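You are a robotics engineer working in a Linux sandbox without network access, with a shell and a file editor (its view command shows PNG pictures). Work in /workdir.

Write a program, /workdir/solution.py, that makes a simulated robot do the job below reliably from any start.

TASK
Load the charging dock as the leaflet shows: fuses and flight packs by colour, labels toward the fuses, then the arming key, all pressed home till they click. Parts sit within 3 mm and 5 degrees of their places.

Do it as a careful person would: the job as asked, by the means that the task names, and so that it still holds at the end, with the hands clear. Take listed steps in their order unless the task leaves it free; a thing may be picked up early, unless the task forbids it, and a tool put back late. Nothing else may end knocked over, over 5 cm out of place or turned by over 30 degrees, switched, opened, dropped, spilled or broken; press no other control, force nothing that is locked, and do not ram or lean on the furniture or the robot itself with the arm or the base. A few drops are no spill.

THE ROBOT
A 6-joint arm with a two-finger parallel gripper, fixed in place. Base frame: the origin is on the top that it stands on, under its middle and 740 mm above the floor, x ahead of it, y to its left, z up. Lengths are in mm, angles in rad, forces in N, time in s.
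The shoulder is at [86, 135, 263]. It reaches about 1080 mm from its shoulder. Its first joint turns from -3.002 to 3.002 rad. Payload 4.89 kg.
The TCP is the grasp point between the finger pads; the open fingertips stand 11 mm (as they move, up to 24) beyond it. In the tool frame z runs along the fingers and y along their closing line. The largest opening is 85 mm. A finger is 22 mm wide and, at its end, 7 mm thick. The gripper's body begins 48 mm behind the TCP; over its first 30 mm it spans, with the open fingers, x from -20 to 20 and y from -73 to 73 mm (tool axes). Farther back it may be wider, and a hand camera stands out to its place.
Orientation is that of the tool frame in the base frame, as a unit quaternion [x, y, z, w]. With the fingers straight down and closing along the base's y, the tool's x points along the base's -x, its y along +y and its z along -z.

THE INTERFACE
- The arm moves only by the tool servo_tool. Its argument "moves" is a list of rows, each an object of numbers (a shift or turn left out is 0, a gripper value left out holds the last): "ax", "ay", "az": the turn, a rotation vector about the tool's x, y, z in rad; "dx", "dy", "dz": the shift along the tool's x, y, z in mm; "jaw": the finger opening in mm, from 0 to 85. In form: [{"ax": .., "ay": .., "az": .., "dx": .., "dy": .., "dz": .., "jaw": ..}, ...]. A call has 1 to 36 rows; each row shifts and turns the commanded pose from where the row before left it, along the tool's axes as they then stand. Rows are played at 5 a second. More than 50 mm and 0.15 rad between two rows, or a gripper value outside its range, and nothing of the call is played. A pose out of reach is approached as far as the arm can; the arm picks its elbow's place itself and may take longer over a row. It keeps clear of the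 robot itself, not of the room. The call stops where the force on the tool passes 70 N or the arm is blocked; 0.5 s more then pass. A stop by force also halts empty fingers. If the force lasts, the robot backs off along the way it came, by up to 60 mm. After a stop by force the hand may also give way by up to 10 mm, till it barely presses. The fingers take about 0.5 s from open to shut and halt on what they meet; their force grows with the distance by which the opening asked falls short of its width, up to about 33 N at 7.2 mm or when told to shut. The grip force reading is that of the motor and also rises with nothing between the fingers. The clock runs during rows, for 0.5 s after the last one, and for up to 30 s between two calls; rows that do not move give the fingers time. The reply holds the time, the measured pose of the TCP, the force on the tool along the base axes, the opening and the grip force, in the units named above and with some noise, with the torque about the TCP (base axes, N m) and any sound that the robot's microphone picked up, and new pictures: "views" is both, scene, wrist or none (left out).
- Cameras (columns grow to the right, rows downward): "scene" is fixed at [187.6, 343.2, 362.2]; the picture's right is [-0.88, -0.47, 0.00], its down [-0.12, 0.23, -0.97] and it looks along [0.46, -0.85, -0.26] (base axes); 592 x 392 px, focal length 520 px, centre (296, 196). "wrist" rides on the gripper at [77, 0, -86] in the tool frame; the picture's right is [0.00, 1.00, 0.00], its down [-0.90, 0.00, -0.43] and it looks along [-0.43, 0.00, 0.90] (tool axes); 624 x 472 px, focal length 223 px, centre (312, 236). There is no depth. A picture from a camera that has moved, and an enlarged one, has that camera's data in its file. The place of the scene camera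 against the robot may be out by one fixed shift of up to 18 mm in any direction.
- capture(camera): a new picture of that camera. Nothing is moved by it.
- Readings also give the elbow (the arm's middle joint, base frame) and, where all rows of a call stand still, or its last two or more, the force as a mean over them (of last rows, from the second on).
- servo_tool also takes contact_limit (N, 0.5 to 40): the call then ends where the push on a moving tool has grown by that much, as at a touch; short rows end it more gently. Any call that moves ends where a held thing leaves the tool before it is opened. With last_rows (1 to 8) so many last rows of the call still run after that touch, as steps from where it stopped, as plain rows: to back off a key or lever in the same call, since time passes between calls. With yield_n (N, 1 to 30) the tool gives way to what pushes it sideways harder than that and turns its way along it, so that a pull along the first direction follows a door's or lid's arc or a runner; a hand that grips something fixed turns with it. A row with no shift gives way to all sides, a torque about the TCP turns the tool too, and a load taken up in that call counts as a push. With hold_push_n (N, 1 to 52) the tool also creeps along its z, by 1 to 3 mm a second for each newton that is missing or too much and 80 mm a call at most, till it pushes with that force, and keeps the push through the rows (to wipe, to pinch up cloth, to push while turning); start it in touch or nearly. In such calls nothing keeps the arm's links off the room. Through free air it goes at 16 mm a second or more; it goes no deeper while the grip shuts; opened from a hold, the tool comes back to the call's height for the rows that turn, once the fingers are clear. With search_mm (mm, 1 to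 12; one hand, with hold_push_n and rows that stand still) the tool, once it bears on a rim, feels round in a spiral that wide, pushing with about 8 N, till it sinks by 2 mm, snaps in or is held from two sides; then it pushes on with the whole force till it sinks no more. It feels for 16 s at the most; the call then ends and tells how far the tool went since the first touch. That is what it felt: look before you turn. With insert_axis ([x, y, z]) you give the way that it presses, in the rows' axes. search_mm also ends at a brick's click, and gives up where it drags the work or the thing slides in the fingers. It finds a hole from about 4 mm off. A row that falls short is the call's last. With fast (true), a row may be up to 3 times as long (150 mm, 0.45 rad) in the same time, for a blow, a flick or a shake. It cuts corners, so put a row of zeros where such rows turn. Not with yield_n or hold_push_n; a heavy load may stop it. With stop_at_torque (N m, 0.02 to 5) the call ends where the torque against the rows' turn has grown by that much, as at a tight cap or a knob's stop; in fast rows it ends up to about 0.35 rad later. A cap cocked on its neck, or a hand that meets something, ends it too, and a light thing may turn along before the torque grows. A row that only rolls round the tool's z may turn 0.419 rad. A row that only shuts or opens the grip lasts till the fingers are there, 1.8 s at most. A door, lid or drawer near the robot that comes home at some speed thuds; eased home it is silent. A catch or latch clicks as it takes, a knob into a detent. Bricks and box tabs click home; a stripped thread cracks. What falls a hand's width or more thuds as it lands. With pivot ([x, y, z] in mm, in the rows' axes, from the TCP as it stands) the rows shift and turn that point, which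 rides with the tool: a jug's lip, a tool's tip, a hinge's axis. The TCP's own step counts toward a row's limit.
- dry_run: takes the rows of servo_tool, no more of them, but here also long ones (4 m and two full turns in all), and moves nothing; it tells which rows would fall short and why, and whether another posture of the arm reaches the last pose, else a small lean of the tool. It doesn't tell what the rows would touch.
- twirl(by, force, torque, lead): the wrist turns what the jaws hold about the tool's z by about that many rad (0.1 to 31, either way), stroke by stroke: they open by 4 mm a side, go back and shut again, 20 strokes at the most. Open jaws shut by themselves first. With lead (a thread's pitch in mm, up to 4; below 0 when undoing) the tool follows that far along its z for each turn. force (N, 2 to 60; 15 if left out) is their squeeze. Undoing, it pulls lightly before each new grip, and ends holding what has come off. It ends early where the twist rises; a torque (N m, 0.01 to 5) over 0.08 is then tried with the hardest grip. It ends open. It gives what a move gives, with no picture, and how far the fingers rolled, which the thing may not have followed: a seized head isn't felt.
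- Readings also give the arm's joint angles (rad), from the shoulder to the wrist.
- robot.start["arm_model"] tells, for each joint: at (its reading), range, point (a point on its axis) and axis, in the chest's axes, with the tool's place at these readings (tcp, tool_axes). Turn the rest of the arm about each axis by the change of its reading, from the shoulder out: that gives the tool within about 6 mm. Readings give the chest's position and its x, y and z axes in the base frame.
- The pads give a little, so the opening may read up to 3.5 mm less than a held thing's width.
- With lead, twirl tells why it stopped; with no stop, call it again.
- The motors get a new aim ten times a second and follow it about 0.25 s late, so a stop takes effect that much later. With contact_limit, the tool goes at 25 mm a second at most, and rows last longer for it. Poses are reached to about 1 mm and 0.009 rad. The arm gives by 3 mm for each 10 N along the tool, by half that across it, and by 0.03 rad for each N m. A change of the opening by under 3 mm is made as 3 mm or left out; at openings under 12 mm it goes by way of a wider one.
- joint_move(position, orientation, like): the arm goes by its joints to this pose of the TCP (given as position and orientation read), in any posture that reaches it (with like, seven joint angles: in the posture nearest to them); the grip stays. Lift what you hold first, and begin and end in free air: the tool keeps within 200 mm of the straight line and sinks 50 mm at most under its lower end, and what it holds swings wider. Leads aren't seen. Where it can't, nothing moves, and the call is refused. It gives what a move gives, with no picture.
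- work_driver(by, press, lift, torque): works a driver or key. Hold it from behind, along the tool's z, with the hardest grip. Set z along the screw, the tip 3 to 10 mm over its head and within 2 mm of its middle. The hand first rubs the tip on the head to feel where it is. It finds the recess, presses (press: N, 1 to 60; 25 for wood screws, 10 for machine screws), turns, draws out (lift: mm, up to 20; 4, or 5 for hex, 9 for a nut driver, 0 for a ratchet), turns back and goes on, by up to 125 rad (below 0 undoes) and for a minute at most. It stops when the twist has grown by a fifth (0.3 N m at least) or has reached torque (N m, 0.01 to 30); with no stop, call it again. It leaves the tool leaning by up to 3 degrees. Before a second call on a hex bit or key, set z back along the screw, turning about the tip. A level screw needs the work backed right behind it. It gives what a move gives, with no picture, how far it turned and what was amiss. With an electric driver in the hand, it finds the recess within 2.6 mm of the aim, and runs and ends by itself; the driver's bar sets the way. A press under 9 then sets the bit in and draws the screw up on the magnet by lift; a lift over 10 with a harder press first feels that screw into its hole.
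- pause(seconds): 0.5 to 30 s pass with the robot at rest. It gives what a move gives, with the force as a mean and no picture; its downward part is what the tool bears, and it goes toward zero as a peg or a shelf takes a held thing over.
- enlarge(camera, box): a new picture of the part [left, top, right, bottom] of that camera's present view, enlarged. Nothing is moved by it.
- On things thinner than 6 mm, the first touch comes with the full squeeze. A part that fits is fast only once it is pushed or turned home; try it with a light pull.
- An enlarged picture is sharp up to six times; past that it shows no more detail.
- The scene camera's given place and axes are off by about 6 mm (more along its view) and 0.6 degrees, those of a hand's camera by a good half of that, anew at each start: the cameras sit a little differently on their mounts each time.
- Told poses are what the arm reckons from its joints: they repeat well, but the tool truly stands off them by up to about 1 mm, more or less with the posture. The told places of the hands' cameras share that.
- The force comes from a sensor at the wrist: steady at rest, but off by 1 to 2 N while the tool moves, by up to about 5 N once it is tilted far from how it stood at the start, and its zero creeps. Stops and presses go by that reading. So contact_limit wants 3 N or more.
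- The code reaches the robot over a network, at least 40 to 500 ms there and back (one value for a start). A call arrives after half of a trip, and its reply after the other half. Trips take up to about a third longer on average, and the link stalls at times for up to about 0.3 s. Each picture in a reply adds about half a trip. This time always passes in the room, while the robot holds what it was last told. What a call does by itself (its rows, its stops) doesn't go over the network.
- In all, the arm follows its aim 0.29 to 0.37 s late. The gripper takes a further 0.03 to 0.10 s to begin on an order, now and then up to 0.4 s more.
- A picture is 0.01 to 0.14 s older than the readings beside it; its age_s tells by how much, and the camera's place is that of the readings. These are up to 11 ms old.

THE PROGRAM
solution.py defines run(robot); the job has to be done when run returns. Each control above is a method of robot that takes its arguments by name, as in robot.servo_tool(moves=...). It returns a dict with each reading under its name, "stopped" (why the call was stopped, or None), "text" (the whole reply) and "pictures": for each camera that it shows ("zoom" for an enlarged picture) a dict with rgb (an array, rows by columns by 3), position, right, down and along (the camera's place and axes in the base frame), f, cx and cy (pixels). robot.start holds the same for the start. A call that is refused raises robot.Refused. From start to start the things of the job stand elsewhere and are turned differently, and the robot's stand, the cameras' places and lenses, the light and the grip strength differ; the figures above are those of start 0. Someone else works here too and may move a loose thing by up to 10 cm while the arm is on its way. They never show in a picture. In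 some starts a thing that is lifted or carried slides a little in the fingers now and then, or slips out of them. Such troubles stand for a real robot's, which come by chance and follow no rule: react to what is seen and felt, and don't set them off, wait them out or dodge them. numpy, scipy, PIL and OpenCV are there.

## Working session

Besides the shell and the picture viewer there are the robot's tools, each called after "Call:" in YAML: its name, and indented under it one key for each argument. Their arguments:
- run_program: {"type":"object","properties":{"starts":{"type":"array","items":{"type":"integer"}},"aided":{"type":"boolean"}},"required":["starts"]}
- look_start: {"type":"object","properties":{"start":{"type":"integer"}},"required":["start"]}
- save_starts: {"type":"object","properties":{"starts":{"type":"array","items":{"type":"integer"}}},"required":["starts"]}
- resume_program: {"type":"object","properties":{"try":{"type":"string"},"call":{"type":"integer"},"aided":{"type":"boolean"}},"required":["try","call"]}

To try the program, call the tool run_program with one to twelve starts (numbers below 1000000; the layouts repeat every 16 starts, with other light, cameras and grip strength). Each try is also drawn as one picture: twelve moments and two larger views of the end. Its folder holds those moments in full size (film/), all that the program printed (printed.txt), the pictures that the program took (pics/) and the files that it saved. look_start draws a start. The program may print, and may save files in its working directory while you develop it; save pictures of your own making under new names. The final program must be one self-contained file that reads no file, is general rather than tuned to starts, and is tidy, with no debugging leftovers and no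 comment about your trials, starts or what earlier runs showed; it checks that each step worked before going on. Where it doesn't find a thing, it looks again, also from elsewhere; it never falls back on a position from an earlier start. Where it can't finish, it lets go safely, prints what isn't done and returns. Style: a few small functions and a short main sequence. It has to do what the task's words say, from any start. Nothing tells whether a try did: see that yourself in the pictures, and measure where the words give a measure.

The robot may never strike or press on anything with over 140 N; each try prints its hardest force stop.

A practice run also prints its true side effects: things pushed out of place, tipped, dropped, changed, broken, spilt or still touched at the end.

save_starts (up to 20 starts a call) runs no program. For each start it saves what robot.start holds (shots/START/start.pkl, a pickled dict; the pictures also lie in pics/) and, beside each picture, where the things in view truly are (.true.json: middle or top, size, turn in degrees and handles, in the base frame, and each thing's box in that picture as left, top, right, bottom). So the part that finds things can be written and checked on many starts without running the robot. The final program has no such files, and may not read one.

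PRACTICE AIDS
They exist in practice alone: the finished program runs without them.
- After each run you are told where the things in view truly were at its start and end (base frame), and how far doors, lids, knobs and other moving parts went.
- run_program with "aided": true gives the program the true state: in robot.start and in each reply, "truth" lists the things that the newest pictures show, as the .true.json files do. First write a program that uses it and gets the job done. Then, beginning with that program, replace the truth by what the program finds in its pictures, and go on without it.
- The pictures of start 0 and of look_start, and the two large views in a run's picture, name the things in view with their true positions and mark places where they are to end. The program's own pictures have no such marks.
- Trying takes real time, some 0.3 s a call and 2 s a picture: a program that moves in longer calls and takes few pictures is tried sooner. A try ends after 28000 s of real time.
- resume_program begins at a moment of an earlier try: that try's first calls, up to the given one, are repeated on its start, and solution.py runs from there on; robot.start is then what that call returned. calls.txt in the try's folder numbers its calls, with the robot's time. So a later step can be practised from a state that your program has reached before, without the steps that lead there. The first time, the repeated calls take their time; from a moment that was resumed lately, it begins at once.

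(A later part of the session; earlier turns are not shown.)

```bash
cd /workdir && cat dev/lib.py dev/data.py dev/t1.py dev/t2.py dev/t6.py dev/t7.py dev/fake.py dev/collect.py; ls runs; ls shots shots/0
```

```text
import glob,types,sys,numpy as np
sys.path.insert(0,'/workdir/dev')
from data import *
S=types.ModuleType('S'); sys.modules['S']=S
exec(compile(''.join(open(f).read() for f in sorted(glob.glob('/workdir/src/[a-z]_*.py'))),'/workdir/dev/all.py','exec'),S.__dict__)
open('/workdir/dev/all.py','w').write(''.join(open(f).read() for f in sorted(glob.glob('/workdir/src/[a-z]_*.py'))))
np.set_printoptions(precision=2,suppress=True,linewidth=220)
import pickle,json,glob,os,sys,numpy as np,cv2
sys.path.insert(0,'/workdir')
def pic(path):
    j=json.load(open(path[:-4]+'.json')); j['rgb']=cv2.imread(path)[...,::-1].copy(); return j
def load(n):
    d=glob.glob(f'/workdir/runs/01[12]_start{n}')[0]
    T,log=pickle.load(open(d+'/log.pkl','rb'))
    fs=[f for f in sorted(glob.glob(d+'/pics/*.png')) if not os.path.basename(f).startswith('000')]
    assert len(fs)==len(log)
    return T,[dict(tag=l[0],tool=l[1],width=l[2],file=f) for l,f in zip(log,fs)],d
from lib import *
import time
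out={}
for n in range(16,32):
    T,L,d=load(n); t=time.time()
    w=np.median([S.white_of(pic(l['file'])) for l in L[:6]],0)
    D=[t for t in T if t['name']=='charging dock'][0]
    views=[];edges=[];s=''
    for i,l in enumerate(L[:13]):
        if n==19 and i>4: break
        v=S.View(pic(l['file']),w); r=S.dock_in(v)
        if r is None: s+='-'; continue
        e=np.linalg.norm(r[0][:3,3]-D['centre']-[0,0,14])
        s+='+' if e<25 and ''.join(c[0] for c in r[1])=='bryrby' else 'X'
        if s[-1]=='+' and i>0: views.append(v); edges.append(S.patch_edges(v,r[0],4)); dock=r[0]
    dock,mount,miss=S.fit_dock(views,edges,dock,np.zeros(6))
    print(n,s,dock[:3,3]-D['centre']-[0,0,14],mount,np.array(miss),[len(e[0]) for e in edges],round(time.time()-t,1))
    out[n]=(w,dock,mount)
pickle.dump(out,open('/workdir/dev/cal.pkl','wb'))
from lib import *
import time
cal=pickle.load(open('/workdir/dev/cal.pkl','rb'))
data={}
for n in range(16,32):
    T,L,d=load(n); w,dock,mount=cal[n]
    for i,t in enumerate(T):
        vs=[S.View(pic(l['file']),w,mount) for l in L if l['tag']==('part',i)]
        if not vs: continue
        col=t['name'].split()[0].replace('arming','green'); kind=t['name'].split()[-1]
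        p=S.Part(kind,col,S.pose(place=t['centre'])); t0=time.time()
        sc=S.fit_part(p,vs); sc=S.fit_part(p,vs)
        ax=abs(p.frame[2,:3]); 
        if sc>0.2 or ax.max()<0.999: print(n,t['name'],round(sc,2),p.place-t['centre'],'vert',ax,t['tilt'],round(time.time()-t0,2))
        data.setdefault(t['name'],[]).append((p,np.vstack([S.outline(v,p) for v in vs]),sc,dock[2,3]-36))
# dims
for name,rows in data.items():
    res=[]
    for p,pl,sc,table in rows:
        if sc>0.4: continue
        class Q: pass
        def f(v):
            q=Q(); q.kind=p.kind; q.half=p.half+v[4:7]
            fr=S.pose(S.turn(S.UP,v[3]/100)@p.frame[:3,:3],p.place+v[:3]); return np.r_[S.overhang(q,fr,pl),0.01*v]
        v=S.least_squares(f,np.zeros(7),loss='cauchy',f_scale=.3).x
        res.append([*(p.half+v[4:7]),p.place[2]+v[2]-table,sc])
    print(name,len(rows),len(res),np.median(res,0),np.std(res,0))
from lib import *
import time
cal=pickle.load(open('/workdir/dev/cal.pkl','rb'))
for n in range(16,32):
    T,L,d=load(n); w,dock,mount=cal[n]; table=dock[2,3]-36
    vs=[S.View(pic(l['file']),w,mount) for l in L if l['tag']=='survey']
    parts=[t for t in T if t['name'].split()[-1] in('fuse','pack','key')]; got=set(); t0=time.time(); good=[]; bad=[]
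    front=np.sign(np.mean([(np.array(t['centre'])-dock[:3,3])@dock[:3,1] for t in parts]))
    for col in S.COLOURS+('green',):
        for place,size,seen in S.sightings(vs,col,table):
            loc=(place-dock[:3,3])@dock[:3,:3]
            if abs(loc[0])<135 and abs(loc[1])<62 and n!=19: continue
            fits=[]
            for kind in (('key',) if col=='green' else ('fuse','pack')):
                p=S.Part(kind,col,S.pose(place=place)); sc=S.fit_part(p,seen)
                if sc<9: sc=S.fit_part(p,seen)
                fits.append((sc,p))
            sc,p=min(fits,key=lambda f:f[0])
            m=[i for i,t in enumerate(parts) if np.linalg.norm(p.place-t['centre'])<12 and t['name'].split()[-1]==p.kind and t['name'].split()[0].replace('arming','green')==col]
            if m and m[0] not in got:
                got.add(m[0]); e=np.linalg.norm((p.place-parts[m[0]]['centre'])[:2])
                good.append(f"{p.kind[0]}{size:.0f}/{sc:.2f}/{len(seen)}"+(f'!{e:.0f}' if e>(4.5 if p.kind=='fuse' else 2) else ''))
            else: bad.append(f"{col[0]}{p.kind[0]}{size:.0f}/{sc:.2f}/{len(seen)}@{loc[0]:.0f},{loc[1]*front:.0f},{p.place[2]-table:.0f}")
    print(n,round(time.time()-t0,1),'missing',[(parts[i]['name'],parts[i]['centre']) for i in range(13) if i not in got],'\n  ',' '.join(good),'\n   BAD',' '.join(b for b in bad if 'inf' not in b and float(b.split('/')[1])<1.0),len(bad),flush=True)
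from lib import *
import time
cal=pickle.load(open('/workdir/dev/cal.pkl','rb')); ims=[]; boards={}; acc=[]
for n in range(16,32):
    T,L,d=load(n); w,dock,mount=cal[n]; table=dock[2,3]-36
    vs=[S.View(pic(l['file']),w,mount) for l in L if l['tag']=='survey']
    parts=[t for t in T if t['name'].split()[-1] in('fuse','pack','key')]; t0=time.time()
    front=np.sign(np.mean([(np.array(t['centre'])-dock[:3,3])@dock[:3,1] for t in parts]))*dock[:3,1]
    b=S.board_in(vs,dock[:3,3]+150*front,table); boards[n]=b
    out=f'{n} {time.time()-t0:.1f} {b[:3,3]} {np.degrees(np.arctan2(b[1,0],b[0,0])):.1f} '
    for t in parts:
        if 'fuse' in t['name'] and t['tilt']==0: out+=str(((np.array(t['centre'])-b[:3,3])@b[:3,:3]))
    g=np.stack(np.meshgrid(np.arange(-95,95.1,.5),np.arange(-65,65.1,.5),[0]),-1)[:,:,0]
    def ortho(z):
        P=S.carry(b,g+[0,0,z]); lay=[]
        for v in vs:
            px=v.project(P).astype(np.float32); im=cv2.remap(v.rgb,px[...,0],px[...,1],cv2.INTER_LINEAR,borderValue=(np.nan,)*3); im[px[...,1]>255]=np.nan; lay.append(im)
        return np.nanmedian(lay,0)
    ims.append(ortho(0)); acc.append((ims[-1],ortho(8)))
    # orientation
    for i,t in enumerate(T):
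        zs=[S.View(pic(l['file']),w,mount) for l in L if l['tag']==('part',i)]
        if not zs: continue
        col=t['name'].split()[0].replace('arming','green'); kind=t['name'].split()[-1]
        p=S.Part(kind,col,S.pose(place=t['centre'])); S.fit_part(p,zs); S.fit_part(p,zs)
        on=(abs((p.place-b[:3,3])@b[:3,:2])<S.BOARD_HALF).all()
        S.orient(p,zs,table+8*on); R=p.frame[:3,:3]; y=np.radians(t['yaw'])
        if kind=='fuse':
            off=(t['centre']-p.place)@-R[:,2]
            m=[np.mean([S.marks(S.Part(kind,col,p.frame@S.pose(S.turn(S.X,a))),v) for v in zs]) for a in (0,np.pi)]
            if off<2 or (m[0]-m[1]<.3 and abs(R[2,2])<.8): out+=f'\n   {t["name"]} {t["tilt"]} off {off:.1f} {np.round(m,2)}'
        else:
            e=(np.degrees(np.arctan2(R[1,0],R[0,0]))-t['yaw']+180)%360-180
            if R[2,2]<.9 or (abs(e)>3 and (kind=='pack' or abs(e)<177)): out+=f'\n   {t["name"]} {R[2,2]:.1f} yaw err {e:.0f}'
    print(out)
pickle.dump(boards,open('/workdir/dev/boards.pkl','wb'))
A=np.vstack([np.hstack(ims[i:i+4]) for i in range(0,16,4)])
M=np.nanmedian(np.array(acc),0); M=np.hstack([cv2.resize(m,None,fx=2,fy=2) for m in M])
cv2.imwrite('/workdir/v/a.png',np.uint8(np.clip(np.nan_to_num(np.vstack([A,M])),0,255))[...,::-1]); np.save('/workdir/dev/bm.npy',np.nanmedian(np.array(acc),0))
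import pickle,json,numpy as np,sys
sys.path.insert(0,'/workdir')
from scipy.spatial.transform import Rotation as Rot
class Fake:
    class Refused(Exception): pass
    def __init__(s,n):
        s.start=pickle.load(open(f'/workdir/shots/{n}/start.pkl','rb')); s.start['truth']=json.load(open(f'/workdir/shots/{n}/pics/000_scene.true.json'))['things']
        s.p=np.array(s.start['position']); s.R=Rot.from_quat(s.start['orientation']); s.t=0; s.n=0; s.w=85; s.path=[]
    def rep(s): return dict(position=s.p.tolist(),orientation=s.R.as_quat().tolist(),width=s.w,contact_force=[0,0,0],stopped=None,pictures={k:s.start['pictures']['wrist'] for k in('wrist','zoom')})
    def servo_tool(s,moves,**k):
        assert 1<=len(moves)<=36
        for m in moves:
            d=np.array([m.get(k,0) for k in('dx','dy','dz')]); a=np.array([m.get(k,0) for k in('ax','ay','az')])
            assert np.linalg.norm(d)<=50 and np.linalg.norm(a)<=.15
            s.p=s.p+s.R.apply(d); s.R=s.R*Rot.from_rotvec(a); s.w=m.get('jaw',s.w); s.path.append((s.p,s.R.as_matrix()))
        s.t+=.2*len(moves)+.8; return s.rep()
    def capture(s,**k): s.n+=1; return s.rep()
    enlarge=capture
if __name__=='__main__':
    import solution as S,os,time
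    os.chdir('/tmp')
    for n in range(16):
        f=Fake(n); t=time.time(); S.run(f)
        P=S.pose(np.array([r for p,r in f.path]),np.array([p for p,r in f.path]))
        print(n,round(f.t),f.n,round(time.time()-t,1),'unreach',(~S.arm_shape(P)[0]).sum(),'zmax',P[:,2,3].max().round(),'roll0',S.roll_of(S.pose(Rot.from_quat(f.start['orientation']).as_matrix(),f.start['position'])).round(3),f.start['joint angles'][6])

import pickle
def truth_world(T):
    d=[t for t in T if t['name']=='charging dock'][0]
    table=d['foot_top_z'][0]
    dock=pose(turn(UP,np.radians(d['yaw'])),[*d['centre'][:2],table+36])
    parts=[t for t in T if t['name'].split()[-1] in('fuse','pack','key')]
    mid=np.mean([t['centre'] for t in parts],0)
    front=dock[:3,1]*np.sign((mid-dock[:3,3])@dock[:3,1])
    origin=dock[:2,3]+front[:2]*150-700
    gx,gy=np.meshgrid(np.arange(1400)+origin[0]-dock[0,3],np.arange(1400)+origin[1]-dock[1,3])
    h=np.maximum(table+60,table+2*(-(gx*front[0]+gy*front[1])-65)).astype(np.float32)
    return dock,table,parts,front,Relief(origin,h)
def run(robot):
    arm=Arm(robot); log=[]
    T=robot.start['truth']; dock,table,parts,front,relief=truth_world(T)
    def snap(tag,*a):
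        v=arm.picture(*a); log.append((tag,arm.tool,arm.width)); return v
    def go(g): travel(arm,g,relief,table+60)
    c=dock[:3,3]; mid=c+front*130; out=outward(mid)
    p=SHOULDER*[1,1,0]+out*min(np.linalg.norm((mid-SHOULDER)[:2])-60,800)+330*UP
    arm.follow([(raised(arm.aim,max(0,330-arm.aim[2,3])),40)])
    travel(arm,tool_pose(p,-UP,0.),relief,300); snap('over')
    # calibration
    for tilt,roll in ((.15,-1.2),(.6,-.6),(.15,0),(.7,1.),(.3,1.9)):
        best=None
        for lean in (front,unit(front-outward(c)),-outward(c)):
            for extra in (0,.15,.3,.45):
              for d in (80,110,140,170):
                al=-UP*np.cos(tilt+extra)-lean*np.sin(tilt+extra)
                g=tool_pose(c-al*d,al,roll); g=g@pose(place=[-45,0,0])
                if best is None and relief.lift_needed(g,85)<-15: best=g
        if best is not None: go(best); snap('cal')
    ax=dock[:3,0]
    for a,b in ((-170,110),(-170,270),(0,270),(0,110),(170,110),(170,270),(300,150)):
        s=np.sign((np.mean([t['centre'] for t in parts],0)-c)@ax)
        cam=c+ax*s*a+front*b+UP*230; tgt=cam*[1,1,0]+UP*table+outward(cam)*20
        try: go(viewpoint(arm,relief,tgt,cam)); snap('survey')
        except Trouble as e: print(e)
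    sel=[t for t in parts if 'fuse' in t['name']]+[t for t in parts if 'pack' in t['name']][:3]+[t for t in parts if 'key' in t['name']]
    while sel:
        t=min(sel,key=lambda t:np.linalg.norm(t['centre']-arm.tool[:3,3])); sel.remove(t)
        P=np.array(t['centre']); o=outward(P); s=np.cross(UP,o)
        for k in (-1,1):
            cam=P*[1,1,0]+UP*(table+200)-o*60+s*k*90
            try: go(viewpoint(arm,relief,P,cam)); snap(('part',T.index(t)),P,70 if 'fuse' in t['name'] else 100)
            except Trouble as e: print(e)
    pickle.dump((T,log),open('log.pkl','wb'))
    print(len(log))
002_start1
003_start2
004_start14
005_start9
006_start2
007_start2
008_start2
009_start2
010_start2
011_start16
011_start17
011_start18
011_start19
011_start20
011_start21
011_start22
011_start23
012_start24
012_start25
012_start26
012_start27
012_start28
012_start29
012_start30
012_start31
shots:
0
1
10
11
12
13
14
15
2
3
4
5
6
7
8
9

shots/0:
pics
start.pkl
```

View /workdir/start0/pics/000_scene.png

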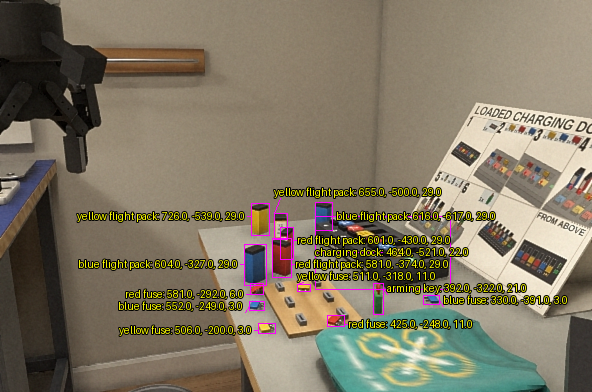

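View /workdir/start0/pics/000_wrist.png

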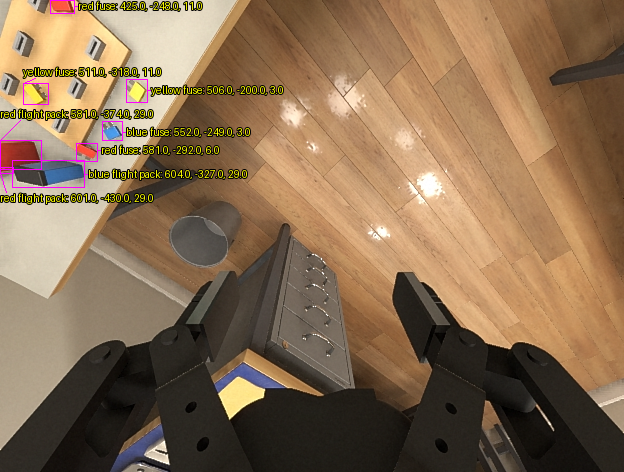

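```bash
cd /workdir && ls v; ls runs/010_start2 runs/010_start2/pics | head -60; cat runs/010_start2/calls.txt | head -80; cat dev/e1.py dev/a2.py; cat dev/tile.py
```

```text
a.png
b.png
over.png
scenes0.png
scenes1.png
x.pkl
runs/010_start2:
calls.txt
film
film.png
pics
printed.txt
solution.py

runs/010_start2/pics:
041_zoom.json
041_zoom.png
048_zoom.json
048_zoom.png
059_zoom.json
059_zoom.png
063_zoom.json
063_zoom.png
1 1.9 s servo_tool
2 3.6 s servo_tool
3 4.9 s servo_tool
4 5.0 s enlarge
5 6.4 s servo_tool
6 7.6 s servo_tool
7 7.7 s enlarge
8 11.1 s servo_tool
9 11.2 s enlarge
10 12.8 s servo_tool
11 13.9 s servo_tool
12 15.1 s servo_tool
13 15.2 s enlarge
14 22.2 s servo_tool
15 23.5 s servo_tool
16 23.6 s enlarge
17 26.6 s servo_tool
18 27.5 s servo_tool
19 27.6 s enlarge
20 28.8 s servo_tool
21 28.9 s enlarge
22 29.1 s enlarge
23 30.5 s servo_tool
24 30.6 s enlarge
25 38.7 s servo_tool
26 40.0 s servo_tool
27 41.1 s servo_tool
28 42.8 s servo_tool
29 43.7 s servo_tool
30 44.8 s servo_tool
31 45.6 s servo_tool
32 46.6 s servo_tool
33 46.7 s enlarge
34 47.7 s servo_tool
35 48.6 s servo_tool
36 49.5 s servo_tool
37 50.5 s servo_tool
38 51.4 s servo_tool
39 51.5 s enlarge
40 52.5 s servo_tool
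41 53.4 s servo_tool
42 54.3 s servo_tool
43 55.2 s servo_tool
44 56.2 s servo_tool
45 57.1 s servo_tool
46 58.1 s servo_tool
47 59.0 s servo_tool
48 59.9 s servo_tool
49 60.0 s enlarge
50 61.6 s servo_tool
51 62.9 s servo_tool
52 63.1 s enlarge
def run(robot):
    a=A2(robot)
    yaw=np.radians(-172.08); D=lambda x,y,z: np.array([684.75,-220.65,0])+Rz(yaw)@[x,y,z]
    ex,ey=Rz(yaw)[:,0],Rz(yaw)[:,1]
    p2=np.array([779.396,-150.944,64.374]); T=D(-103,-35,44)
    q=p2+0.1*ex-1.3*ey
    a.mv([(q+14*Z,None,3)],'  up')
    a.mv([(q+9*Z,None,1)],'  up'); print(np.round((a.p-p2)@Rz(yaw),2))
    for i in range(18):
        rows=a.rows(a.pc-Z,a.Rc,2,1,a.pc,a.Rc); a.pc=a.pc-Z; a.take(robot.servo_tool(moves=rows))
        print(np.round((a.p-p2)@Rz(yaw),2),np.round(np.array(a.rep['contact_force'])@Rz(yaw),1),[k for k in a.rep if k not in robot.start],a.rep.get('sound'))
        if i in (3,8): a.zoom(T+8*Z)
        if a.rep['contact_force'][2]>25: break
    a.zoom(T+8*Z)
    a.pc=a.p.copy(); a.jaw(28); a.mv([(p2+50*Z,None,20)]); r=a.zoom(T+8*Z); print([t for t in r['truth'] if 'blue fuse' in t['name']])
Z=np.array([0,0,1.])
def Rz(a): return Rot.from_euler('z',a).as_matrix()
class A2(Arm):
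    def __init__(s,r):
        super().__init__(r); s.pc=s.p.copy(); s.Rc=s.R.copy(); s.log=[]
    def mv(s,legs,tag='',**k):
        rows=[]
        for p,R,step in legs:
            R=s.Rc if R is None else R; p=np.array(p,float)
            rows+=s.rows(p,R,step,0.14,s.pc,s.Rc); s.pc,s.Rc=p,R
        while rows:
            s.take(s.r.servo_tool(moves=rows[:36],**k)); rows=rows[36:]
            if s.rep['stopped']: break
        s.show(tag)
        if s.rep['stopped'] or (np.linalg.norm(s.p-s.pc)>.5 and np.linalg.norm(s.rep['contact_force'])<5): s.pc=s.p.copy()
    def show(s,tag):
        ex={k:v for k,v in s.rep.items() if k not in s.r.start and k not in('truth',) and 'joints' not in k and 'stopped' not in k}
        print(tag,'p',s.p,'err',np.round(s.p-s.pc,1),np.round(Rot.from_matrix(s.R@s.Rc.T).as_rotvec()*1000),'F',s.rep['contact_force'],'w',s.rep['width'],s.rep['grip_force'],(s.rep['stopped'] or '')[:60],s.rep['clock'],ex)
    def zoom(s,P,cam='wrist',w=104):
        if cam=='wrist':
            A=np.array([[0,-.9029,-.4299],[1,0,0],[0,-.4299,.9029]]); B=s.R@A
            c=dict(position=s.p+s.R@[77,0,-86],right=B[:,0],down=B[:,1],along=B[:,2],f=223,cx=312,cy=236); h=w*472/624
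        else: c=s.r.start['pictures']['scene']; h=w*392/592
        u=proj(c,P); r=s.r.enlarge(camera=cam,box=[u[0]-w/2,u[1]-h/2,u[0]+w/2,u[1]+h/2]); s.log.append((s.p,s.R,s.rep['width'],r['pictures']['zoom'],r.get('truth')))
        return r
import sys,cv2,numpy as np,os
out=sys.argv[1]; n=int(sys.argv[2]); sc=float(sys.argv[3]); fs=sys.argv[4:]
ims=[]
for f in fs:
    im=cv2.imread(f); im=cv2.resize(im,(int(624*sc),int(472*sc)),interpolation=cv2.INTER_AREA if sc<1 else cv2.INTER_CUBIC)
    cv2.putText(im,os.path.basename(f)[:-4],(3,14),0,0.5,(255,0,255),1); ims.append(im)
while len(ims)%n: ims.append(np.zeros_like(ims[0]))
cv2.imwrite(out,np.vstack([np.hstack(ims[i:i+n]) for i in range(0,len(ims),n)]))
```

```bash
cd /workdir && cat shots/0/pics/000_scene.true.json | head -c 2500; echo; for i in 006 007 008 009 010; do echo == $i; head -c 1800 runs/${i}_start2/printed.txt; done
```

```text
{"time_s": 0.0, "things": [{"name": "charging dock", "centre": [464.0, -521.0, 22.0], "size": [260.0, 124.0, 44.0], "yaw": 142.0, "tilt": 0, "foot_top_z": [0.0, 44.0], "box": [315, 216, 450, 289]}, {"name": "blue fuse", "centre": [330.0, -391.0, 3.0], "size": [19.0, 5.0, 19.0], "yaw": -58.0, "tilt": 90, "foot_top_z": [0.0, 5.0], "box": [423, 295, 439, 304]}, {"name": "blue flight pack", "centre": [616.0, -617.0, 29.0], "size": [19.0, 30.0, 58.0], "yaw": 84.0, "tilt": 0, "foot_top_z": [0.0, 58.0], "box": [315, 202, 332, 230]}, {"name": "red fuse", "centre": [581.0, -292.0, 6.0], "size": [19.0, 5.0, 19.0], "yaw": -135.0, "tilt": 90, "foot_top_z": [0.0, 13.0], "box": [250, 283, 263, 294]}, {"name": "red flight pack", "centre": [581.0, -374.0, 29.0], "size": [15.0, 30.0, 58.0], "yaw": 80.0, "tilt": 0, "foot_top_z": [0.0, 58.0], "box": [272, 238, 291, 277]}, {"name": "yellow fuse", "centre":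 [506.0, -200.0, 3.0], "size": [19.0, 5.0, 19.0], "yaw": 135.0, "tilt": 90, "foot_top_z": [0.0, 5.0], "box": [258, 323, 275, 333]}, {"name": "yellow flight pack", "centre": [726.0, -539.0, 29.0], "size": [23.0, 30.0, 58.0], "yaw": -12.0, "tilt": 0, "foot_top_z": [0.0, 58.0], "box": [251, 203, 269, 235]}, {"name": "red fuse", "centre": [425.0, -248.0, 11.0], "size": [19.0, 5.0, 19.0], "yaw": 89.0, "tilt": 90, "foot_top_z": [8.0, 13.0], "box": [327, 315, 344, 326]}, {"name": "red flight pack", "centre": [601.0, -430.0, 29.0], "size": [15.0, 30.0, 58.0], "yaw": -170.0, "tilt": 0, "foot_top_z": [0.0, 58.0], "box": [280, 227, 293, 259]}, {"name": "blue fuse", "centre": [552.0, -249.0, 3.0], "size": [19.0, 5.0, 19.0], "yaw": 107.0, "tilt": 90, "foot_top_z": [0.0, 5.0], "box": [249, 301, 264, 310]}, {"name": "blue flight pack", "centre": [604.0, -327.0, 29.0], "size": [19.0, 30.0, 58.0], "yaw": -13.0, "tilt": 0, "foot_top_z": [0.0, 58.0], "box": [244, 244, 266, 285]}, {"name": "yellow fuse", "centre": [511.0, -318.0, 11.0], "size": [19.0, 5.0, 19.0], "yaw": 20.0, "tilt": 90, "foot_top_z": [8.0, 13.0], "box": [297, 284, 310, 291]}, {"name": "yellow flight pack", "centre": [655.0, -500.0, 29.0], "size": [23.0, 30.0, 58.0], "yaw": -146.0, "tilt": 0, "foot_top_z": [0.0, 58.0], "box": [274, 213, 287, 239]}, {"name": "arming key", "centre": [392.0, -322.0, 21.0], "size": [10.0, 21.0, 42.0], "yaw": -152.0, "tilt": 0, "foot_top_z": [0.0, 42.0], "box": [373, 283, 383, 314]}]}
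== 006
go err [ 0.3  0.2 -0.3] [ 0.     0.    -0.002]
zero [0. 0. 0.] [0. 0. 0.] [-0.414, 0.394, 0.0, 1.915, 2.309, 1.571, -0.412] 3.6
zero [0. 0. 0.] [0. 0. 0.] [-0.414, 0.394, 0.0, 1.915, 2.309, 1.571, -0.412] 4.5
zero [0. 0. 0.] [0. 0. 0.] [-0.414, 0.394, 0.0, 1.915, 2.309, 1.571, -0.412] 5.4
pause [-0.1  0.  -0.1] [0. 0. 0.] [-0.414, 0.394, 0.0, 1.915, 2.309, 1.571, -0.412] 7.1
dy.3 [ 0.  -0.1 -0.1] [0. 0. 0.] [-0.414, 0.394, 0.0, 1.915, 2.309, 1.571, -0.412] 8.8
dy.3 [0. 0. 0.] [0. 0. 0.] [-0.414, 0.394, 0.0, 1.915, 2.309, 1.571, -0.412] 9.7
dy.3 [-0.4  1.1  0. ] [0. 0. 0.] [-0.412, 0.393, 0.0, 1.916, 2.309, 1.571, -0.41] 10.6
dy.3 [-0.5  1.   0. ] [0. 0. 0.] [-0.412, 0.393, 0.0, 1.916, 2.309, 1.571, -0.412] 11.5
dy-.3 [-0.5  1.   0. ] [0. 0. 0.] [-0.412, 0.393, 0.0, 1.916, 2.309, 1.571, -0.412] 12.4
dy-.3 [-0.5  1.  -0.1] [0. 0. 0.] [-0.412, 0.393, 0.0, 1.916, 2.309, 1.571, -0.412] 13.4
dy-.3 [-0.2  0.2  0. ] [0. 0. 0.] [-0.414, 0.394, 0.0, 1.915, 2.309, 1.571, -0.412] 14.3
dy-.3 [-0.2  0.3  0. ] [0. 0. 0.] [-0.414, 0.394, 0.0, 1.915, 2.309, 1.571, -0.412] 15.2
dz.5 [-0.2  0.3  0. ] [0. 0. 0.] [-0.414, 0.394, 0.0, 1.915, 2.309, 1.571, -0.412] 16.5
dz.5 [ 0.   0.1 -1.1] [0. 0. 0.] [-0.414, 0.396, 0.0, 1.916, 2.311, 1.571, -0.412] 17.8
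dz.5 [ 0.   0.1 -1.1] [0. 0. 0.] [-0.414, 0.396, 0.0, 1.916, 2.311, 1.571, -0.412] 19.1
dz-.5 [ 0.   0.1 -1.1] [0. 0. 0.] [-0.414, 0.396, 0.0, 1.916, 2.311, 1.571, -0.412] 20.4
dz-.5 [ 0.1  0.1 -0.1] [0. 0. 0.] [-0.414, 0.394, 0.0, 1.915, 2.309, 1.571, -0.412] 21.7
dz-.5 [ 0.   0.1 -0.1] [0. 0. 0.] [-0.414, 0.394, 0.0, 1.915, 2.309, 1.571, -0.412] 23.0
dz20 [ -0.2   0.  -20.1] [0. 2. 0.] [-0.414, 0.429, 0.0, 1.93, 2.358, 1.571, -0.412] 24.0
pause [ -0.1  -0.1 -19.8] [0. 0. 0.] [-0.414, 0.428, 0.0, 1.93, 2.358, 1.571, -0.412] 25.6
dz-20 [0.  == 007
fast p [650.9 -78.3 127.8] err [-0.1  0.1 -0.5] [-2.  2.  2.] F [-0.5, 0.7, -0.5] w 85.1  3.2
  slow p [651.3 -78.1 122.7] err [ 0.3  0.3 -0.6] [-2.  2.  3.] F [-0.5, 0.8, 1.0] w 85.1  4.9
  slow p [651.2 -78.  118.5] err [0.2 0.4 0.2] [-2.  2.  3.] F [-0.2, 0.9, 0.3] w 85.1  6.6
fast p [673.  -50.5 183.5] err [-0.   1.   0.1] [ 0.  1. -0.] F [-1.1, 0.3, -0.6] w 85.1  9.9
  slow p [673.1 -50.6 178. ] err [ 0.1  0.9 -0.4] [ 1.  1. -2.] F [-0.8, 0.1, -0.2] w 85.1  11.7
  slow p [673.3 -50.5 173.1] err [ 0.3  1.  -0.3] [ 1.  1. -2.] F [-0.9, 0.7, -0.8] w 85.1  13.4
fast p [665.4 -99.1 193.5] err [ 0.1  0.7 -0.1] [ 5. -2. -5.] F [-0.7, 0.6, -0.6] w 85.1  16.5
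  slow p [665.5 -98.9 188.2] err [ 0.2  0.9 -0.4] [ 5. -2. -3.] F [-0.5, 0.3, 0.4] w 85.1  18.2
  slow p [665.7 -99.  183.1] err [ 0.4  0.8 -0.5] [ 5. -2. -3.] F [-0.9, 0.4, 0.4] w 85.1  19.9
fast p [614.2 -30.  167.8] err [ 0.1  0.9 -0.5] [-1. -5.  2.] F [-0.1, -0.6, 0.6] w 85.1  22.1
  slow p [614.1 -30.2 162.6] err [ 0.   0.7 -0.7] [-0. -3.  1.] F [-0.7, 0.9, 0.6] w 85.1  23.8
  slow p [614.5 -30.  157.3] err [ 0.4  0.9 -1. ] [-0. -3.  1.] F [-0.6, 0.4, 0.6] w 85.1  25.5
fast p [602.2 -89.3 178.5] err [-0.1  0.8 -0.1] [ 2. -3.  3.] F [-0.4, 0.8, 0.2] w 85.1  28.0
  slow p [602.3 -89.7 172.6] err [ 0.   0.4 -1. ] [-0. -1.  1.] F [-0.9, 0.1, 1.1] w 85.1  29.7
  slow p [602.1 -89.5 168.3] err [-0.2  0.6 -0.3] [-0. -1.  1.] F [0.1, 0.6, 0.0] w 85.1  31.4
fast p [631.  -19.  203.4] err [ 0.3  1.2 -0.1] [-0.  4. -3.] F [-0.9, 0.5, -0.3] w 85.1  32.8
  slow p [631.2 -19.3 197.6] err [ 0.5  0.9 -0.9] [ 0.  2. -3.] F [-0.7, 0.7, 0.6] w 85.1  34.5
  slow p [631.3 -19.2 192.1] err [ 0.6  1.  -1.4] [ 0.  2. -3.] F [-0.4, 0.3, 0.8] w 85.1  36.2
 p [500.9 -58.3 119.4] err [ 0.9  1.7 -0.6] [-1. -4. -1.] F [-0.6, 0.5, 0.4] w 85.1  == 008
 p [ 591.8 -106.2  119.7] err [ 0.1 -0.7 -0.3] [-2.  4.  2.] F [-0.3, 0.0, 0.3] w 85.1 0.0  1.9 {"joints allow a turn about the tool's z of": [3.316, -2.618]}
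 p [ 591.9 -104.6   50.6] err [0.2 0.9 0.6] [ 2. -0.  4.] F [-0.4, 0.0, 0.8] w 28.3 0.1  4.9 {"joints allow a turn about the tool's z of": [3.316, -2.618]}
down p [ 591.6 -105.4   24.4] err [-0.1  0.1 -0.8] [ 2. -0.  4.] F [0.4, -0.2, 0.5] w 28.3 0.0  6.4 {"joints allow a turn about the tool's z of": [3.316, -2.618]}
grip p [ 591.7 -105.4   24.4] err [0.1 0.  0. ] [ 2. -2.  4.] F [0.1, 0.0, 0.3] w 18.8 28.0  7.6 {'mean force': [0.4, -0.04, 0.34], "joints allow a turn about the tool's z of": [3.316, -2.618]}
carry p [ 567.6 -188.5   86.7] err [0.4 0.  0.7] [3. 0. 3.] F [-0.4, 0.0, 0.2] w 18.8 27.5  11.1 {"joints allow a turn about the tool's z of": [2.094, -3.84]}
lay p [ 567.6 -189.    61.1] err [ 0.4 -0.5 -0.5] [ 4. -1.  5.] F [-0.4, 0.3, 0.6] w 18.8 27.7  12.8 {"joints allow a turn about the tool's z of": [2.094, -3.84]}
 p [ 566.2 -188.4   95.8] err [-1.   0.1 -0.2] [ 4. -1. -4.] F [0.0, 0.1, -0.2] w 28.0 0.1  15.1 {"joints allow a turn about the tool's z of": [2.094, -3.84]}
R [[ 0.08 -0.99  0.11]
 [-0.57 -0.14 -0.81]
 [ 0.82  0.   -0.57]]
tilt p [ 565.8 -174.3  100.9] err [0.6 0.2 1.4] [ 1.  2. -2.] F [-1.1, 1.3, 0.8] w 28.0 0.1  22.2 {"joints allow a turn about the tool's z of": [5.236, -0.873]}
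[-0.237, 0.742, 0.0, 2.182, 3.402, 2.438, -2.169]
 p [ 564.8 -174.7   67.2] err [-0.4 -0.2 -0.3] [-2.  1. -3.] F [-1.1, 2.2, 1.0] w 28.0 0.1  23.5 {"joints allow a turn about the tool's z of": [5.236, -0.873]}
touch p [ 565.6 -174.3   58.7] err [0.4 0.2 2.2] [-2.  1. -3.] F [-1.1, 1.7, 1.4] w 28.0 0.2 stopped in row 11: the force on the tool changed by as much  26.6 {"joints allow a turn about the tool's z of": [5.23== 009
  up p [ 778.8 -147.8   77.3] err [0.2 0.2 0.9] [0. 0. 0.] F [-0.6, 0.9, 0.4] w 18.8 27.6  41.1 {}
probe p [ 778.8 -147.9   71.9] err [0.2 0.1 5. ] [-3. -0. -0.] F [-0.8, 0.7, 1.6] w 18.8 28.1 stopped in row 8: the force on the tool changed by as much a 43.3 {}
   ==> 0.4 -3 [ 0.17 -3.1   7.53]
  up p [ 778.7 -148.    75.3] err [-0.1 -0.1 -0.1] [ 0. -0. -1.] F [-0.5, 1.4, 0.3] w 18.8 27.8  44.5 {}
  up p [ 779.1 -149.1   76.2] err [ 0.4 -0.1 -0.2] [ 0. -0. -1.] F [-1.2, 1.4, 0.1] w 18.8 27.8  45.4 {}
probe p [ 778.7 -149.    72.1] err [-0.   0.   5.2] [-3. -0. -0.] F [-0.7, 0.8, 1.2] w 18.8 27.9 stopped in row 7: the force on the tool changed by as much a 47.5 {}
   ==> 0.4 -2 [ 0.42 -2.02  7.73]
  up p [ 778.8 -149.3   75.2] err [ 0.1 -0.3 -0.2] [ 0. -0. -1.] F [-0.1, 1.3, 0.3] w 18.8 28.4  48.7 {}
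  up p [ 779.1 -153.6   76.2] err [-0.2 -0.6 -0.2] [ 0. -0. -1.] F [-0.8, 1.5, 0.3] w 18.8 27.6  49.8 {}
probe p [ 779.2 -153.3   72.4] err [-0.1 -0.3  5.5] [ 0. -0. -1.] F [-1.1, 1.4, 0.9] w 18.8 28.2 stopped in row 7: the force on the tool changed by as much a 51.8 {}
   ==> 0.4 2 [0.52 2.31 8.03]
  up p [ 779.2 -153.4   75.3] err [ 0.  -0.1 -0.1] [ 0. -0. -1.] F [-0.5, 0.7, 0.6] w 18.8 28.3  52.7 {}
  up p [ 778.6 -151.3   76.4] err [-0.5  0.7  0. ] [ 0. -0. -1.] F [-0.6, 1.0, 0.2] w 18.8 27.7  53.6 {}
probe p [ 779.  -152.    72.1] err [-0.1 -0.   5.2] [ 0. -0. -1.] F [-1.1, 1.3, 0.5] w 18.8 27.8 stopped in row 7: the force on the tool changed by as much a 55.6 {}
   ==> 0.4 1 [0.54 0.99 7.73]
  up p [ 779.2 -152.2   75.5] err [ 0.2 -0.2  0.1] [ 0. -0. -1.] F [-0.8, 1.7, 0.1] w 18.8 27.6  56.7 {}
  up p [ 779.3 -149.8   76.4] err [0.4 0.2 0. ] [ 0. -0. -1.] F [-0.5, 1.1, 0.3] w 18.8 27.9  57.6 {}
probe p [ 779.3 -149.8   71.8] err [0.4 0.2 4.9] [-1. -1.  0.] F [-0.7, 0.7== 010
  up p [ 779.3 -148.8   78.2] err [ 0.2  0.9 -0.2] [0. 0. 0.] F [-0.8, 0.8, 0.2] w 18.8 27.6  41.1 {}
  up p [ 778.6 -150.1   73.5] err [-0.5 -0.4  0.1] [0. 0. 0.] F [-0.6, 0.8, 0.5] w 18.8 27.9  42.8 {}
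[ 0.67 -0.95  9.13]
[ 0.69 -0.85  8.63] [ 0.5 -0.8  1.6] [] None
[ 0.64 -0.44  8.23] [ 0.6 -1.2  2.5] [] None
[ 0.73 -0.55  7.23] [ 0.6 -1.   4. ] [] None
[ 0.61 -0.63  6.83] [ 0.5 -1.1  4.6] [] None
[ 0.61 -0.63  6.83] [ 0.9 -1.2  5.2] [] None
[ 0.5  -0.72  6.53] [ 1.6 -1.8  7.1] [] None
[ 0.39 -0.81  6.23] [ 2.3 -1.5  8.8] [] None
[ 0.16 -0.98  5.13] [ 1.8 -1.9  9.7] [] None
[ 0.06 -0.96  5.03] [ 3.  -2.  11.3] [] None
[ 0.05 -1.06  4.63] [ 3.8 -2.4 12.8] [] None
[ 0.05 -1.06  4.73] [ 3.9 -2.4 13.6] [] None
[-0.05 -1.05  4.33] [ 4.2 -2.6 14.8] [] None
[ 0.15 -1.07  1.23] [ 1.9 -3.3 10.2] ['heard'] None
[-0.05 -1.05  1.13] [ 3.8 -2.5 11.1] [] None
[ 0.15 -1.07  1.13] [ 1.6 -3.  12.5] [] None
[-0.06 -1.15  1.03] [ 5.3 -3.  14.7] [] None
[ 0.04 -1.16  0.93] [ 3.4 -3.4 16.4] [] None
[-0.05 -1.75  0.13] [ 3.6 -4.  17.5] [] None
 p [ 778.9 -151.3  105.8] err [-0.5 -0.4 -8.6] [ 0. -1.  6.] F [-1.2, 1.6, -0.1] w 28.0 0.1  62.9 {}
[{'name': 'blue fuse', 'centre': [782.0, -171.0, 46.0], 'size': [19.0, 5.0, 19.0], 'yaw': 8.0, 'tilt': 1, 'foot_top_z': [37.0, 56.0]}, {'name': 'blue fuse', 'centre': [672.0, 81.0, 3.0], 'size': [19.0, 5.0, 19.0], 'yaw': -16.0, 'tilt': 90, 'foot_top_z': [0.0, 5.0]}]
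```

```bash
cd /workdir && python3 dev/tile.py v/a.png 2 1 runs/010_start2/pics/*.png; ls runs/003_start2/pics runs/004_start14/pics runs/005_start9/pics | head -100; cat runs/008_start2/solution.py | sed -n '/^def run/,$p'; cat runs/008_start2/printed.txt | cut -c1-200
```

```text
runs/003_start2/pics:
000_scene.json
000_scene.png
000_wrist.json
000_wrist.png
001_zoom.json
001_zoom.png
003_wrist.json
003_wrist.png
004_zoom.json
004_zoom.png
007_wrist.json
007_wrist.png
008_zoom.json
008_zoom.png
009_zoom.json
009_zoom.png
010_zoom.json
010_zoom.png
012_wrist.json
012_wrist.png
013_zoom.json
013_zoom.png
014_zoom.json
014_zoom.png
015_zoom.json
015_zoom.png
016_zoom.json
016_zoom.png

runs/004_start14/pics:
000_scene.json
000_scene.png
000_wrist.json
000_wrist.png
001_zoom.json
001_zoom.png
002_zoom.json
002_zoom.png
003_zoom.json
003_zoom.png
004_zoom.json
004_zoom.png
005_zoom.json
005_zoom.png
006_zoom.json
006_zoom.png
007_zoom.json
007_zoom.png
008_zoom.json
008_zoom.png
009_zoom.json
009_zoom.png

runs/005_start9/pics:
000_scene.json
000_scene.png
000_wrist.json
000_wrist.png
005_zoom.json
005_zoom.png
006_zoom.json
006_zoom.png
007_zoom.json
007_zoom.png
012_zoom.json
012_zoom.png
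013_zoom.json
013_zoom.png
014_zoom.json
014_zoom.png
019_zoom.json
019_zoom.png
020_zoom.json
020_zoom.png
021_zoom.json
021_zoom.png
026_zoom.json
026_zoom.png
027_zoom.json
027_zoom.png
028_zoom.json
028_zoom.png
033_zoom.json
033_zoom.png
034_zoom.json
034_zoom.png
035_zoom.json
035_zoom.png
040_zoom.json
040_zoom.png
041_zoom.json
041_zoom.png
042_zoom.json
042_zoom.png
def run(robot):
    a=A2(robot)
    yaw=np.radians(-172.08); D=lambda x,y,z: np.array([684.75,-220.65,0])+Rz(yaw)@[x,y,z]
    # vertical pick
    h=np.radians(-8); hd=Rz(h)[:,0]
    B=np.array([595,-106,0.])-3.3*hd
    a.mv([(B+120*Z,down(h),45)]); a.jaw(28); a.mv([(B+50*Z,None,30)]); a.zoom(B)
    a.mv([(B+25.2*Z,None,10)],'down'); a.jaw(0); a.show('grip'); a.zoom(B)
    h2=yaw+np.pi/2; hd2=Rz(h2)[:,0]
    S=D(112,-48,36)
    a.mv([(B+90*Z,None,30),(S+50*Z,down(h2),45)],'carry'); a.zoom(S+25*Z)
    a.mv([(S+25.6*Z,None,8)],'lay'); a.jaw(28); a.mv([(S+60*Z,None,20)]); a.zoom(S)
    th=np.radians(55); R=down(h2,th)
    A=S-0.6*hd2+0.6*Z
    tcp=A-R@[-11,0,24.3] if (R@[-1,0,0])[2]<0 else None
    if tcp is None:
        R=R@Rz(np.pi); tcp=A-R@[-11,0,24.3]
    print('R',R.round(2))
    a.mv([(S+110*Z,down(h2-np.pi*.5),45),(S+110*Z,down(h2+np.pi*.999),45)][:0]+[(S+110*Z,down(h2+np.pi*.5),45),(S+110*Z,down(h2+np.pi),45),(tcp+40*Z,R,45)],'tilt'); print(a.rep['joint angles'])
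    a.mv([(tcp+8*Z,None,15)]); a.zoom(S)
    a.mv([(tcp-3*Z,None,1)],'touch',contact_limit=3); print('want',tcp)
    a.mv([(a.pc+.9*Z,None,1)]); a.zoom(S); a.jaw(0); a.show('grip'); a.zoom(S); a.zoom(S,'scene',100)
    # fuse frame in tool
    F=np.stack([np.cross(hd2,-Z)*-1,Z,-hd2],1)
    F=np.stack([np.cross(Z,-hd2),Z,-hd2],1)   # z up = toward the head
    Rt=a.R.T@F; pt=a.R.T@(S+2.5*Z+6.15*hd2-a.p)   # body bottom centre
    a.mv([(a.pc+50*Z,None,20)]); a.zoom(a.p+a.R@pt)
    G=np.stack([np.cross(hd2,Z),hd2,Z],1)
    R2=G@Rt.T
    if R2[:,2]@hd2<0: R2=Rz(np.pi)@R2
    T=D(-103,-35,44); p2=T-R2@pt
    a.mv([(S+110*Z,down(h2+np.pi),45),(p2+70*Z,down(h2+np.pi/2),45),(p2+50*Z,down(h2),45),(p2+25*Z,R2,45)],'over')
    a.mv([(p2+10*Z,None,5)],'hover'); a.zoom(T+8*Z); a.zoom(T,'scene',100)
    print('seat',p2)
    a.mv([(p2-3*Z,None,1)],'ins',contact_limit=4); print(a.rep['text']); a.zoom(T+8*Z)
    for i in range(8):
        a.pc=a.pc; rows=a.rows(a.pc-Z*1.0,a.Rc,1,1,a.pc,a.Rc); a.pc=a.pc-Z; a.take(robot.servo_tool(moves=rows)); a.show('push')
        if a.rep['contact_force'][2]>25: break
    a.zoom(T+8*Z)
    a.pc=a.p.copy(); a.jaw(28); a.mv([(p2+50*Z,None,20)]); r=a.zoom(T+8*Z); print([t for t in r['truth'] if 'blue fuse' in t['name']])
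    pickle.dump(a.log,open('log.pkl','wb'))
 p [ 591.8 -106.2  119.7] err [ 0.1 -0.7 -0.3] [-2.  4.  2.] F [-0.3, 0.0, 0.3] w 85.1 0.0  1.9 {"joints allow a turn about the tool's z of": [3.316, -2.618]}
 p [ 591.9 -104.6   50.6] err [0.2 0.9 0.6] [ 2. -0.  4.] F [-0.4, 0.0, 0.8] w 28.3 0.1  4.9 {"joints allow a turn about the tool's z of": [3.316, -2.618]}
down p [ 591.6 -105.4   24.4] err [-0.1  0.1 -0.8] [ 2. -0.  4.] F [0.4, -0.2, 0.5] w 28.3 0.0  6.4 {"joints allow a turn about the tool's z of": [3.316, -2.618]}
grip p [ 591.7 -105.4   24.4] err [0.1 0.  0. ] [ 2. -2.  4.] F [0.1, 0.0, 0.3] w 18.8 28.0  7.6 {'mean force': [0.4, -0.04, 0.34], "joints allow a turn about the tool's z of": [3.316, -2.618]}
carry p [ 567.6 -188.5   86.7] err [0.4 0.  0.7] [3. 0. 3.] F [-0.4, 0.0, 0.2] w 18.8 27.5  11.1 {"joints allow a turn about the tool's z of": [2.094, -3.84]}
lay p [ 567.6 -189.    61.1] err [ 0.4 -0.5 -0.5] [ 4. -1.  5.] F [-0.4, 0.3, 0.6] w 18.8 27.7  12.8 {"joints allow a turn about the tool's z of": [2.094, -3.84]}
 p [ 566.2 -188.4   95.8] err [-1.   0.1 -0.2] [ 4. -1. -4.] F [0.0, 0.1, -0.2] w 28.0 0.1  15.1 {"joints allow a turn about the tool's z of": [2.094, -3.84]}
R [[ 0.08 -0.99  0.11]
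 [-0.57 -0.14 -0.81]
 [ 0.82  0.   -0.57]]
tilt p [ 565.8 -174.3  100.9] err [0.6 0.2 1.4] [ 1.  2. -2.] F [-1.1, 1.3, 0.8] w 28.0 0.1  22.2 {"joints allow a turn about the tool's z of": [5.236, -0.873]}
[-0.237, 0.742, 0.0, 2.182, 3.402, 2.438, -2.169]
 p [ 564.8 -174.7   67.2] err [-0.4 -0.2 -0.3] [-2.  1. -3.] F [-1.1, 2.2, 1.0] w 28.0 0.1  23.5 {"joints allow a turn about the tool's z of": [5.236, -0.873]}
touch p [ 565.6 -174.3   58.7] err [0.4 0.2 2.2] [-2.  1. -3.] F [-1.1, 1.7, 1.4] w 28.0 0.2 stopped in row 11: the force on the tool changed by as much  26.6 {"joints allow a turn about the tool's z 
want [ 565.24830798 -174.47972036   59.54857989]
 p [ 564.8 -174.5   59.5] err [-0.8 -0.2 -0.1] [ 0.  2. -3.] F [-1.2, 1.3, 0.6] w 28.0 0.1  27.5 {"joints allow a turn about the tool's z of": [5.236, -0.873]}
grip p [ 564.9 -174.5   59.5] err [0.1 0.  0. ] [ 0.  2. -3.] F [-1.0, 1.4, 0.6] w 18.8 27.7  28.8 {'mean force': [-1.02, 1.43, 0.51], "joints allow a turn about the tool's z of": [5.236, -0.873]}
 p [ 564.9 -174.4  109.8] err [0.1 0.1 0.3] [ 0.  2. -3.] F [-1.2, 1.7, 0.1] w 18.8 27.8  30.5 {"joints allow a turn about the tool's z of": [5.236, -0.873]}
over p [ 779.4 -150.3   89.1] err [ 0.   0.6 -0.3] [ 0.  2. -1.] F [-0.6, 1.4, 0.7] w 18.8 28.0  38.7 {"joints allow a turn about the tool's z of": [1.92, -4.189]}
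hover p [ 780.1 -151.    73.7] err [ 0.7 -0.1 -0.7] [ 2.  4. -3.] F [-0.8, 1.4, 1.3] w 18.8 28.2  40.0 {"joints allow a turn about the tool's z of": [1.92, -4.189]}
seat [ 779.3957332  -150.94383952   64.37396113]
ins p [ 780.1 -150.9   72.3] err [ 0.7  0.  10.9] [ 2.  4. -3.] F [-0.8, 1.9, 1.7] w 18.8 27.9 stopped in row 6: the force on the tool changed by as much a 42.2 {"joints allow a turn about the tool's 
clock: 42.2
position: [780.1, -150.9, 72.3]
orientation: [0.627, 0.719, -0.197, 0.226]
contact_force: [-0.8, 1.9, 1.7]
torque: [-0.12, -0.07, 0.05]
width: 18.8
grip_force: 27.9
joint angles: [-0.211, 0.873, 0.0, 1.525, 2.634, 2.138, 1.152]
elbow: [380.1, -62.0, 535.9]
joints allow a turn about the tool's z of: [1.92, -4.189]
chest position: [-0.0, -0.1, 263.0]
chest axes: [[1.0, 0.0, 0.0], [0.0, 1.0, 0.0], [0.0, 0.0, 1.0]]
stopped in row 6: the force on the tool changed by as much as was asked; the commanded pose now lies on the row's line, as far along as the tool got
push p [ 780.2 -151.    72.3] err [ 0.1 -0.1  1. ] [-1.  4. -2.] F [-0.5, 1.3, 3.5] w 18.8 27.7  43.3 {"joints allow a turn about the tool's z of": [1.92, -4.189]}
push p [ 780.2 -150.9   72.2] err [0.1 0.  1.9] [-4.  4. -2.] F [-1.6, 1.8, 5.2] w 18.8 28.6  44.3 {"joints allow a turn about the tool's z of": [1.92, -4.189]}
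push p [ 780.2 -150.8   72.2] err [0.1 0.1 2.9] [-4.  3. -3.] F [-2.3, 2.0, 7.5] w 18.8 28.2  45.2 {"joints allow a turn about the tool's z of": [1.92, -4.189]}
push p [ 780.2 -150.8   72.1] err [0.1 0.1 3.8] [-7.  3. -3.] F [-2.7, 2.1, 9.6] w 18.8 27.8  46.2 {"joints allow a turn about the tool's z of": [1.92, -4.189]}
push p [ 780.2 -150.7   72.1] err [0.1 0.2 4.8] [-8.  1. -3.] F [-3.3, 2.4, 11.8] w 18.8 27.9  47.1 {"joints allow a turn about the tool's z of": [1.92, -4.189]}
push p [ 780.3 -150.7   72. ] err [0.2 0.2 5.7] [-10.   2.  -5.] F [-4.4, 2.3, 13.7] w 18.8 27.7  48.0 {"joints allow a turn about the tool's z of": [1.92, -4.189]}
push p [ 780.3 -150.6   72. ] err [0.2 0.3 6.7] [-11.   1.  -4.] F [-5.4, 2.5, 15.7] w 18.8 28.0  48.9 {"joints allow a turn about the tool's z of": [1.92, -4.189]}
push p [ 780.4 -150.6   71.9] err [0.3 0.3 7.6] [-13.  -1.  -5.] F [-5.9, 2.7, 17.8] w 18.8 27.8  49.9 {"joints allow a turn about the tool's z of": [1.92, -4.189]}
 p [ 779.  -150.3  106.2] err [-0.4  0.6 -8.2] [2. 5. 2.] F [-0.9, 1.3, -0.1] w 28.0 0.0  53.3 {"joints allow a turn about the tool's z of": [1.92, -4.189]}
[{'name': 'blue fuse', 'centre': [763.0, -199.0, 39.0], 'size': [19.0, 5.0, 19.0], 'yaw': -157.0, 'tilt': 90, 'foot_top_z': [36.0, 41.0]}, {'name': 'blue fuse', 'centre': [672.0, 81.0, 3.0], 'size': [
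```

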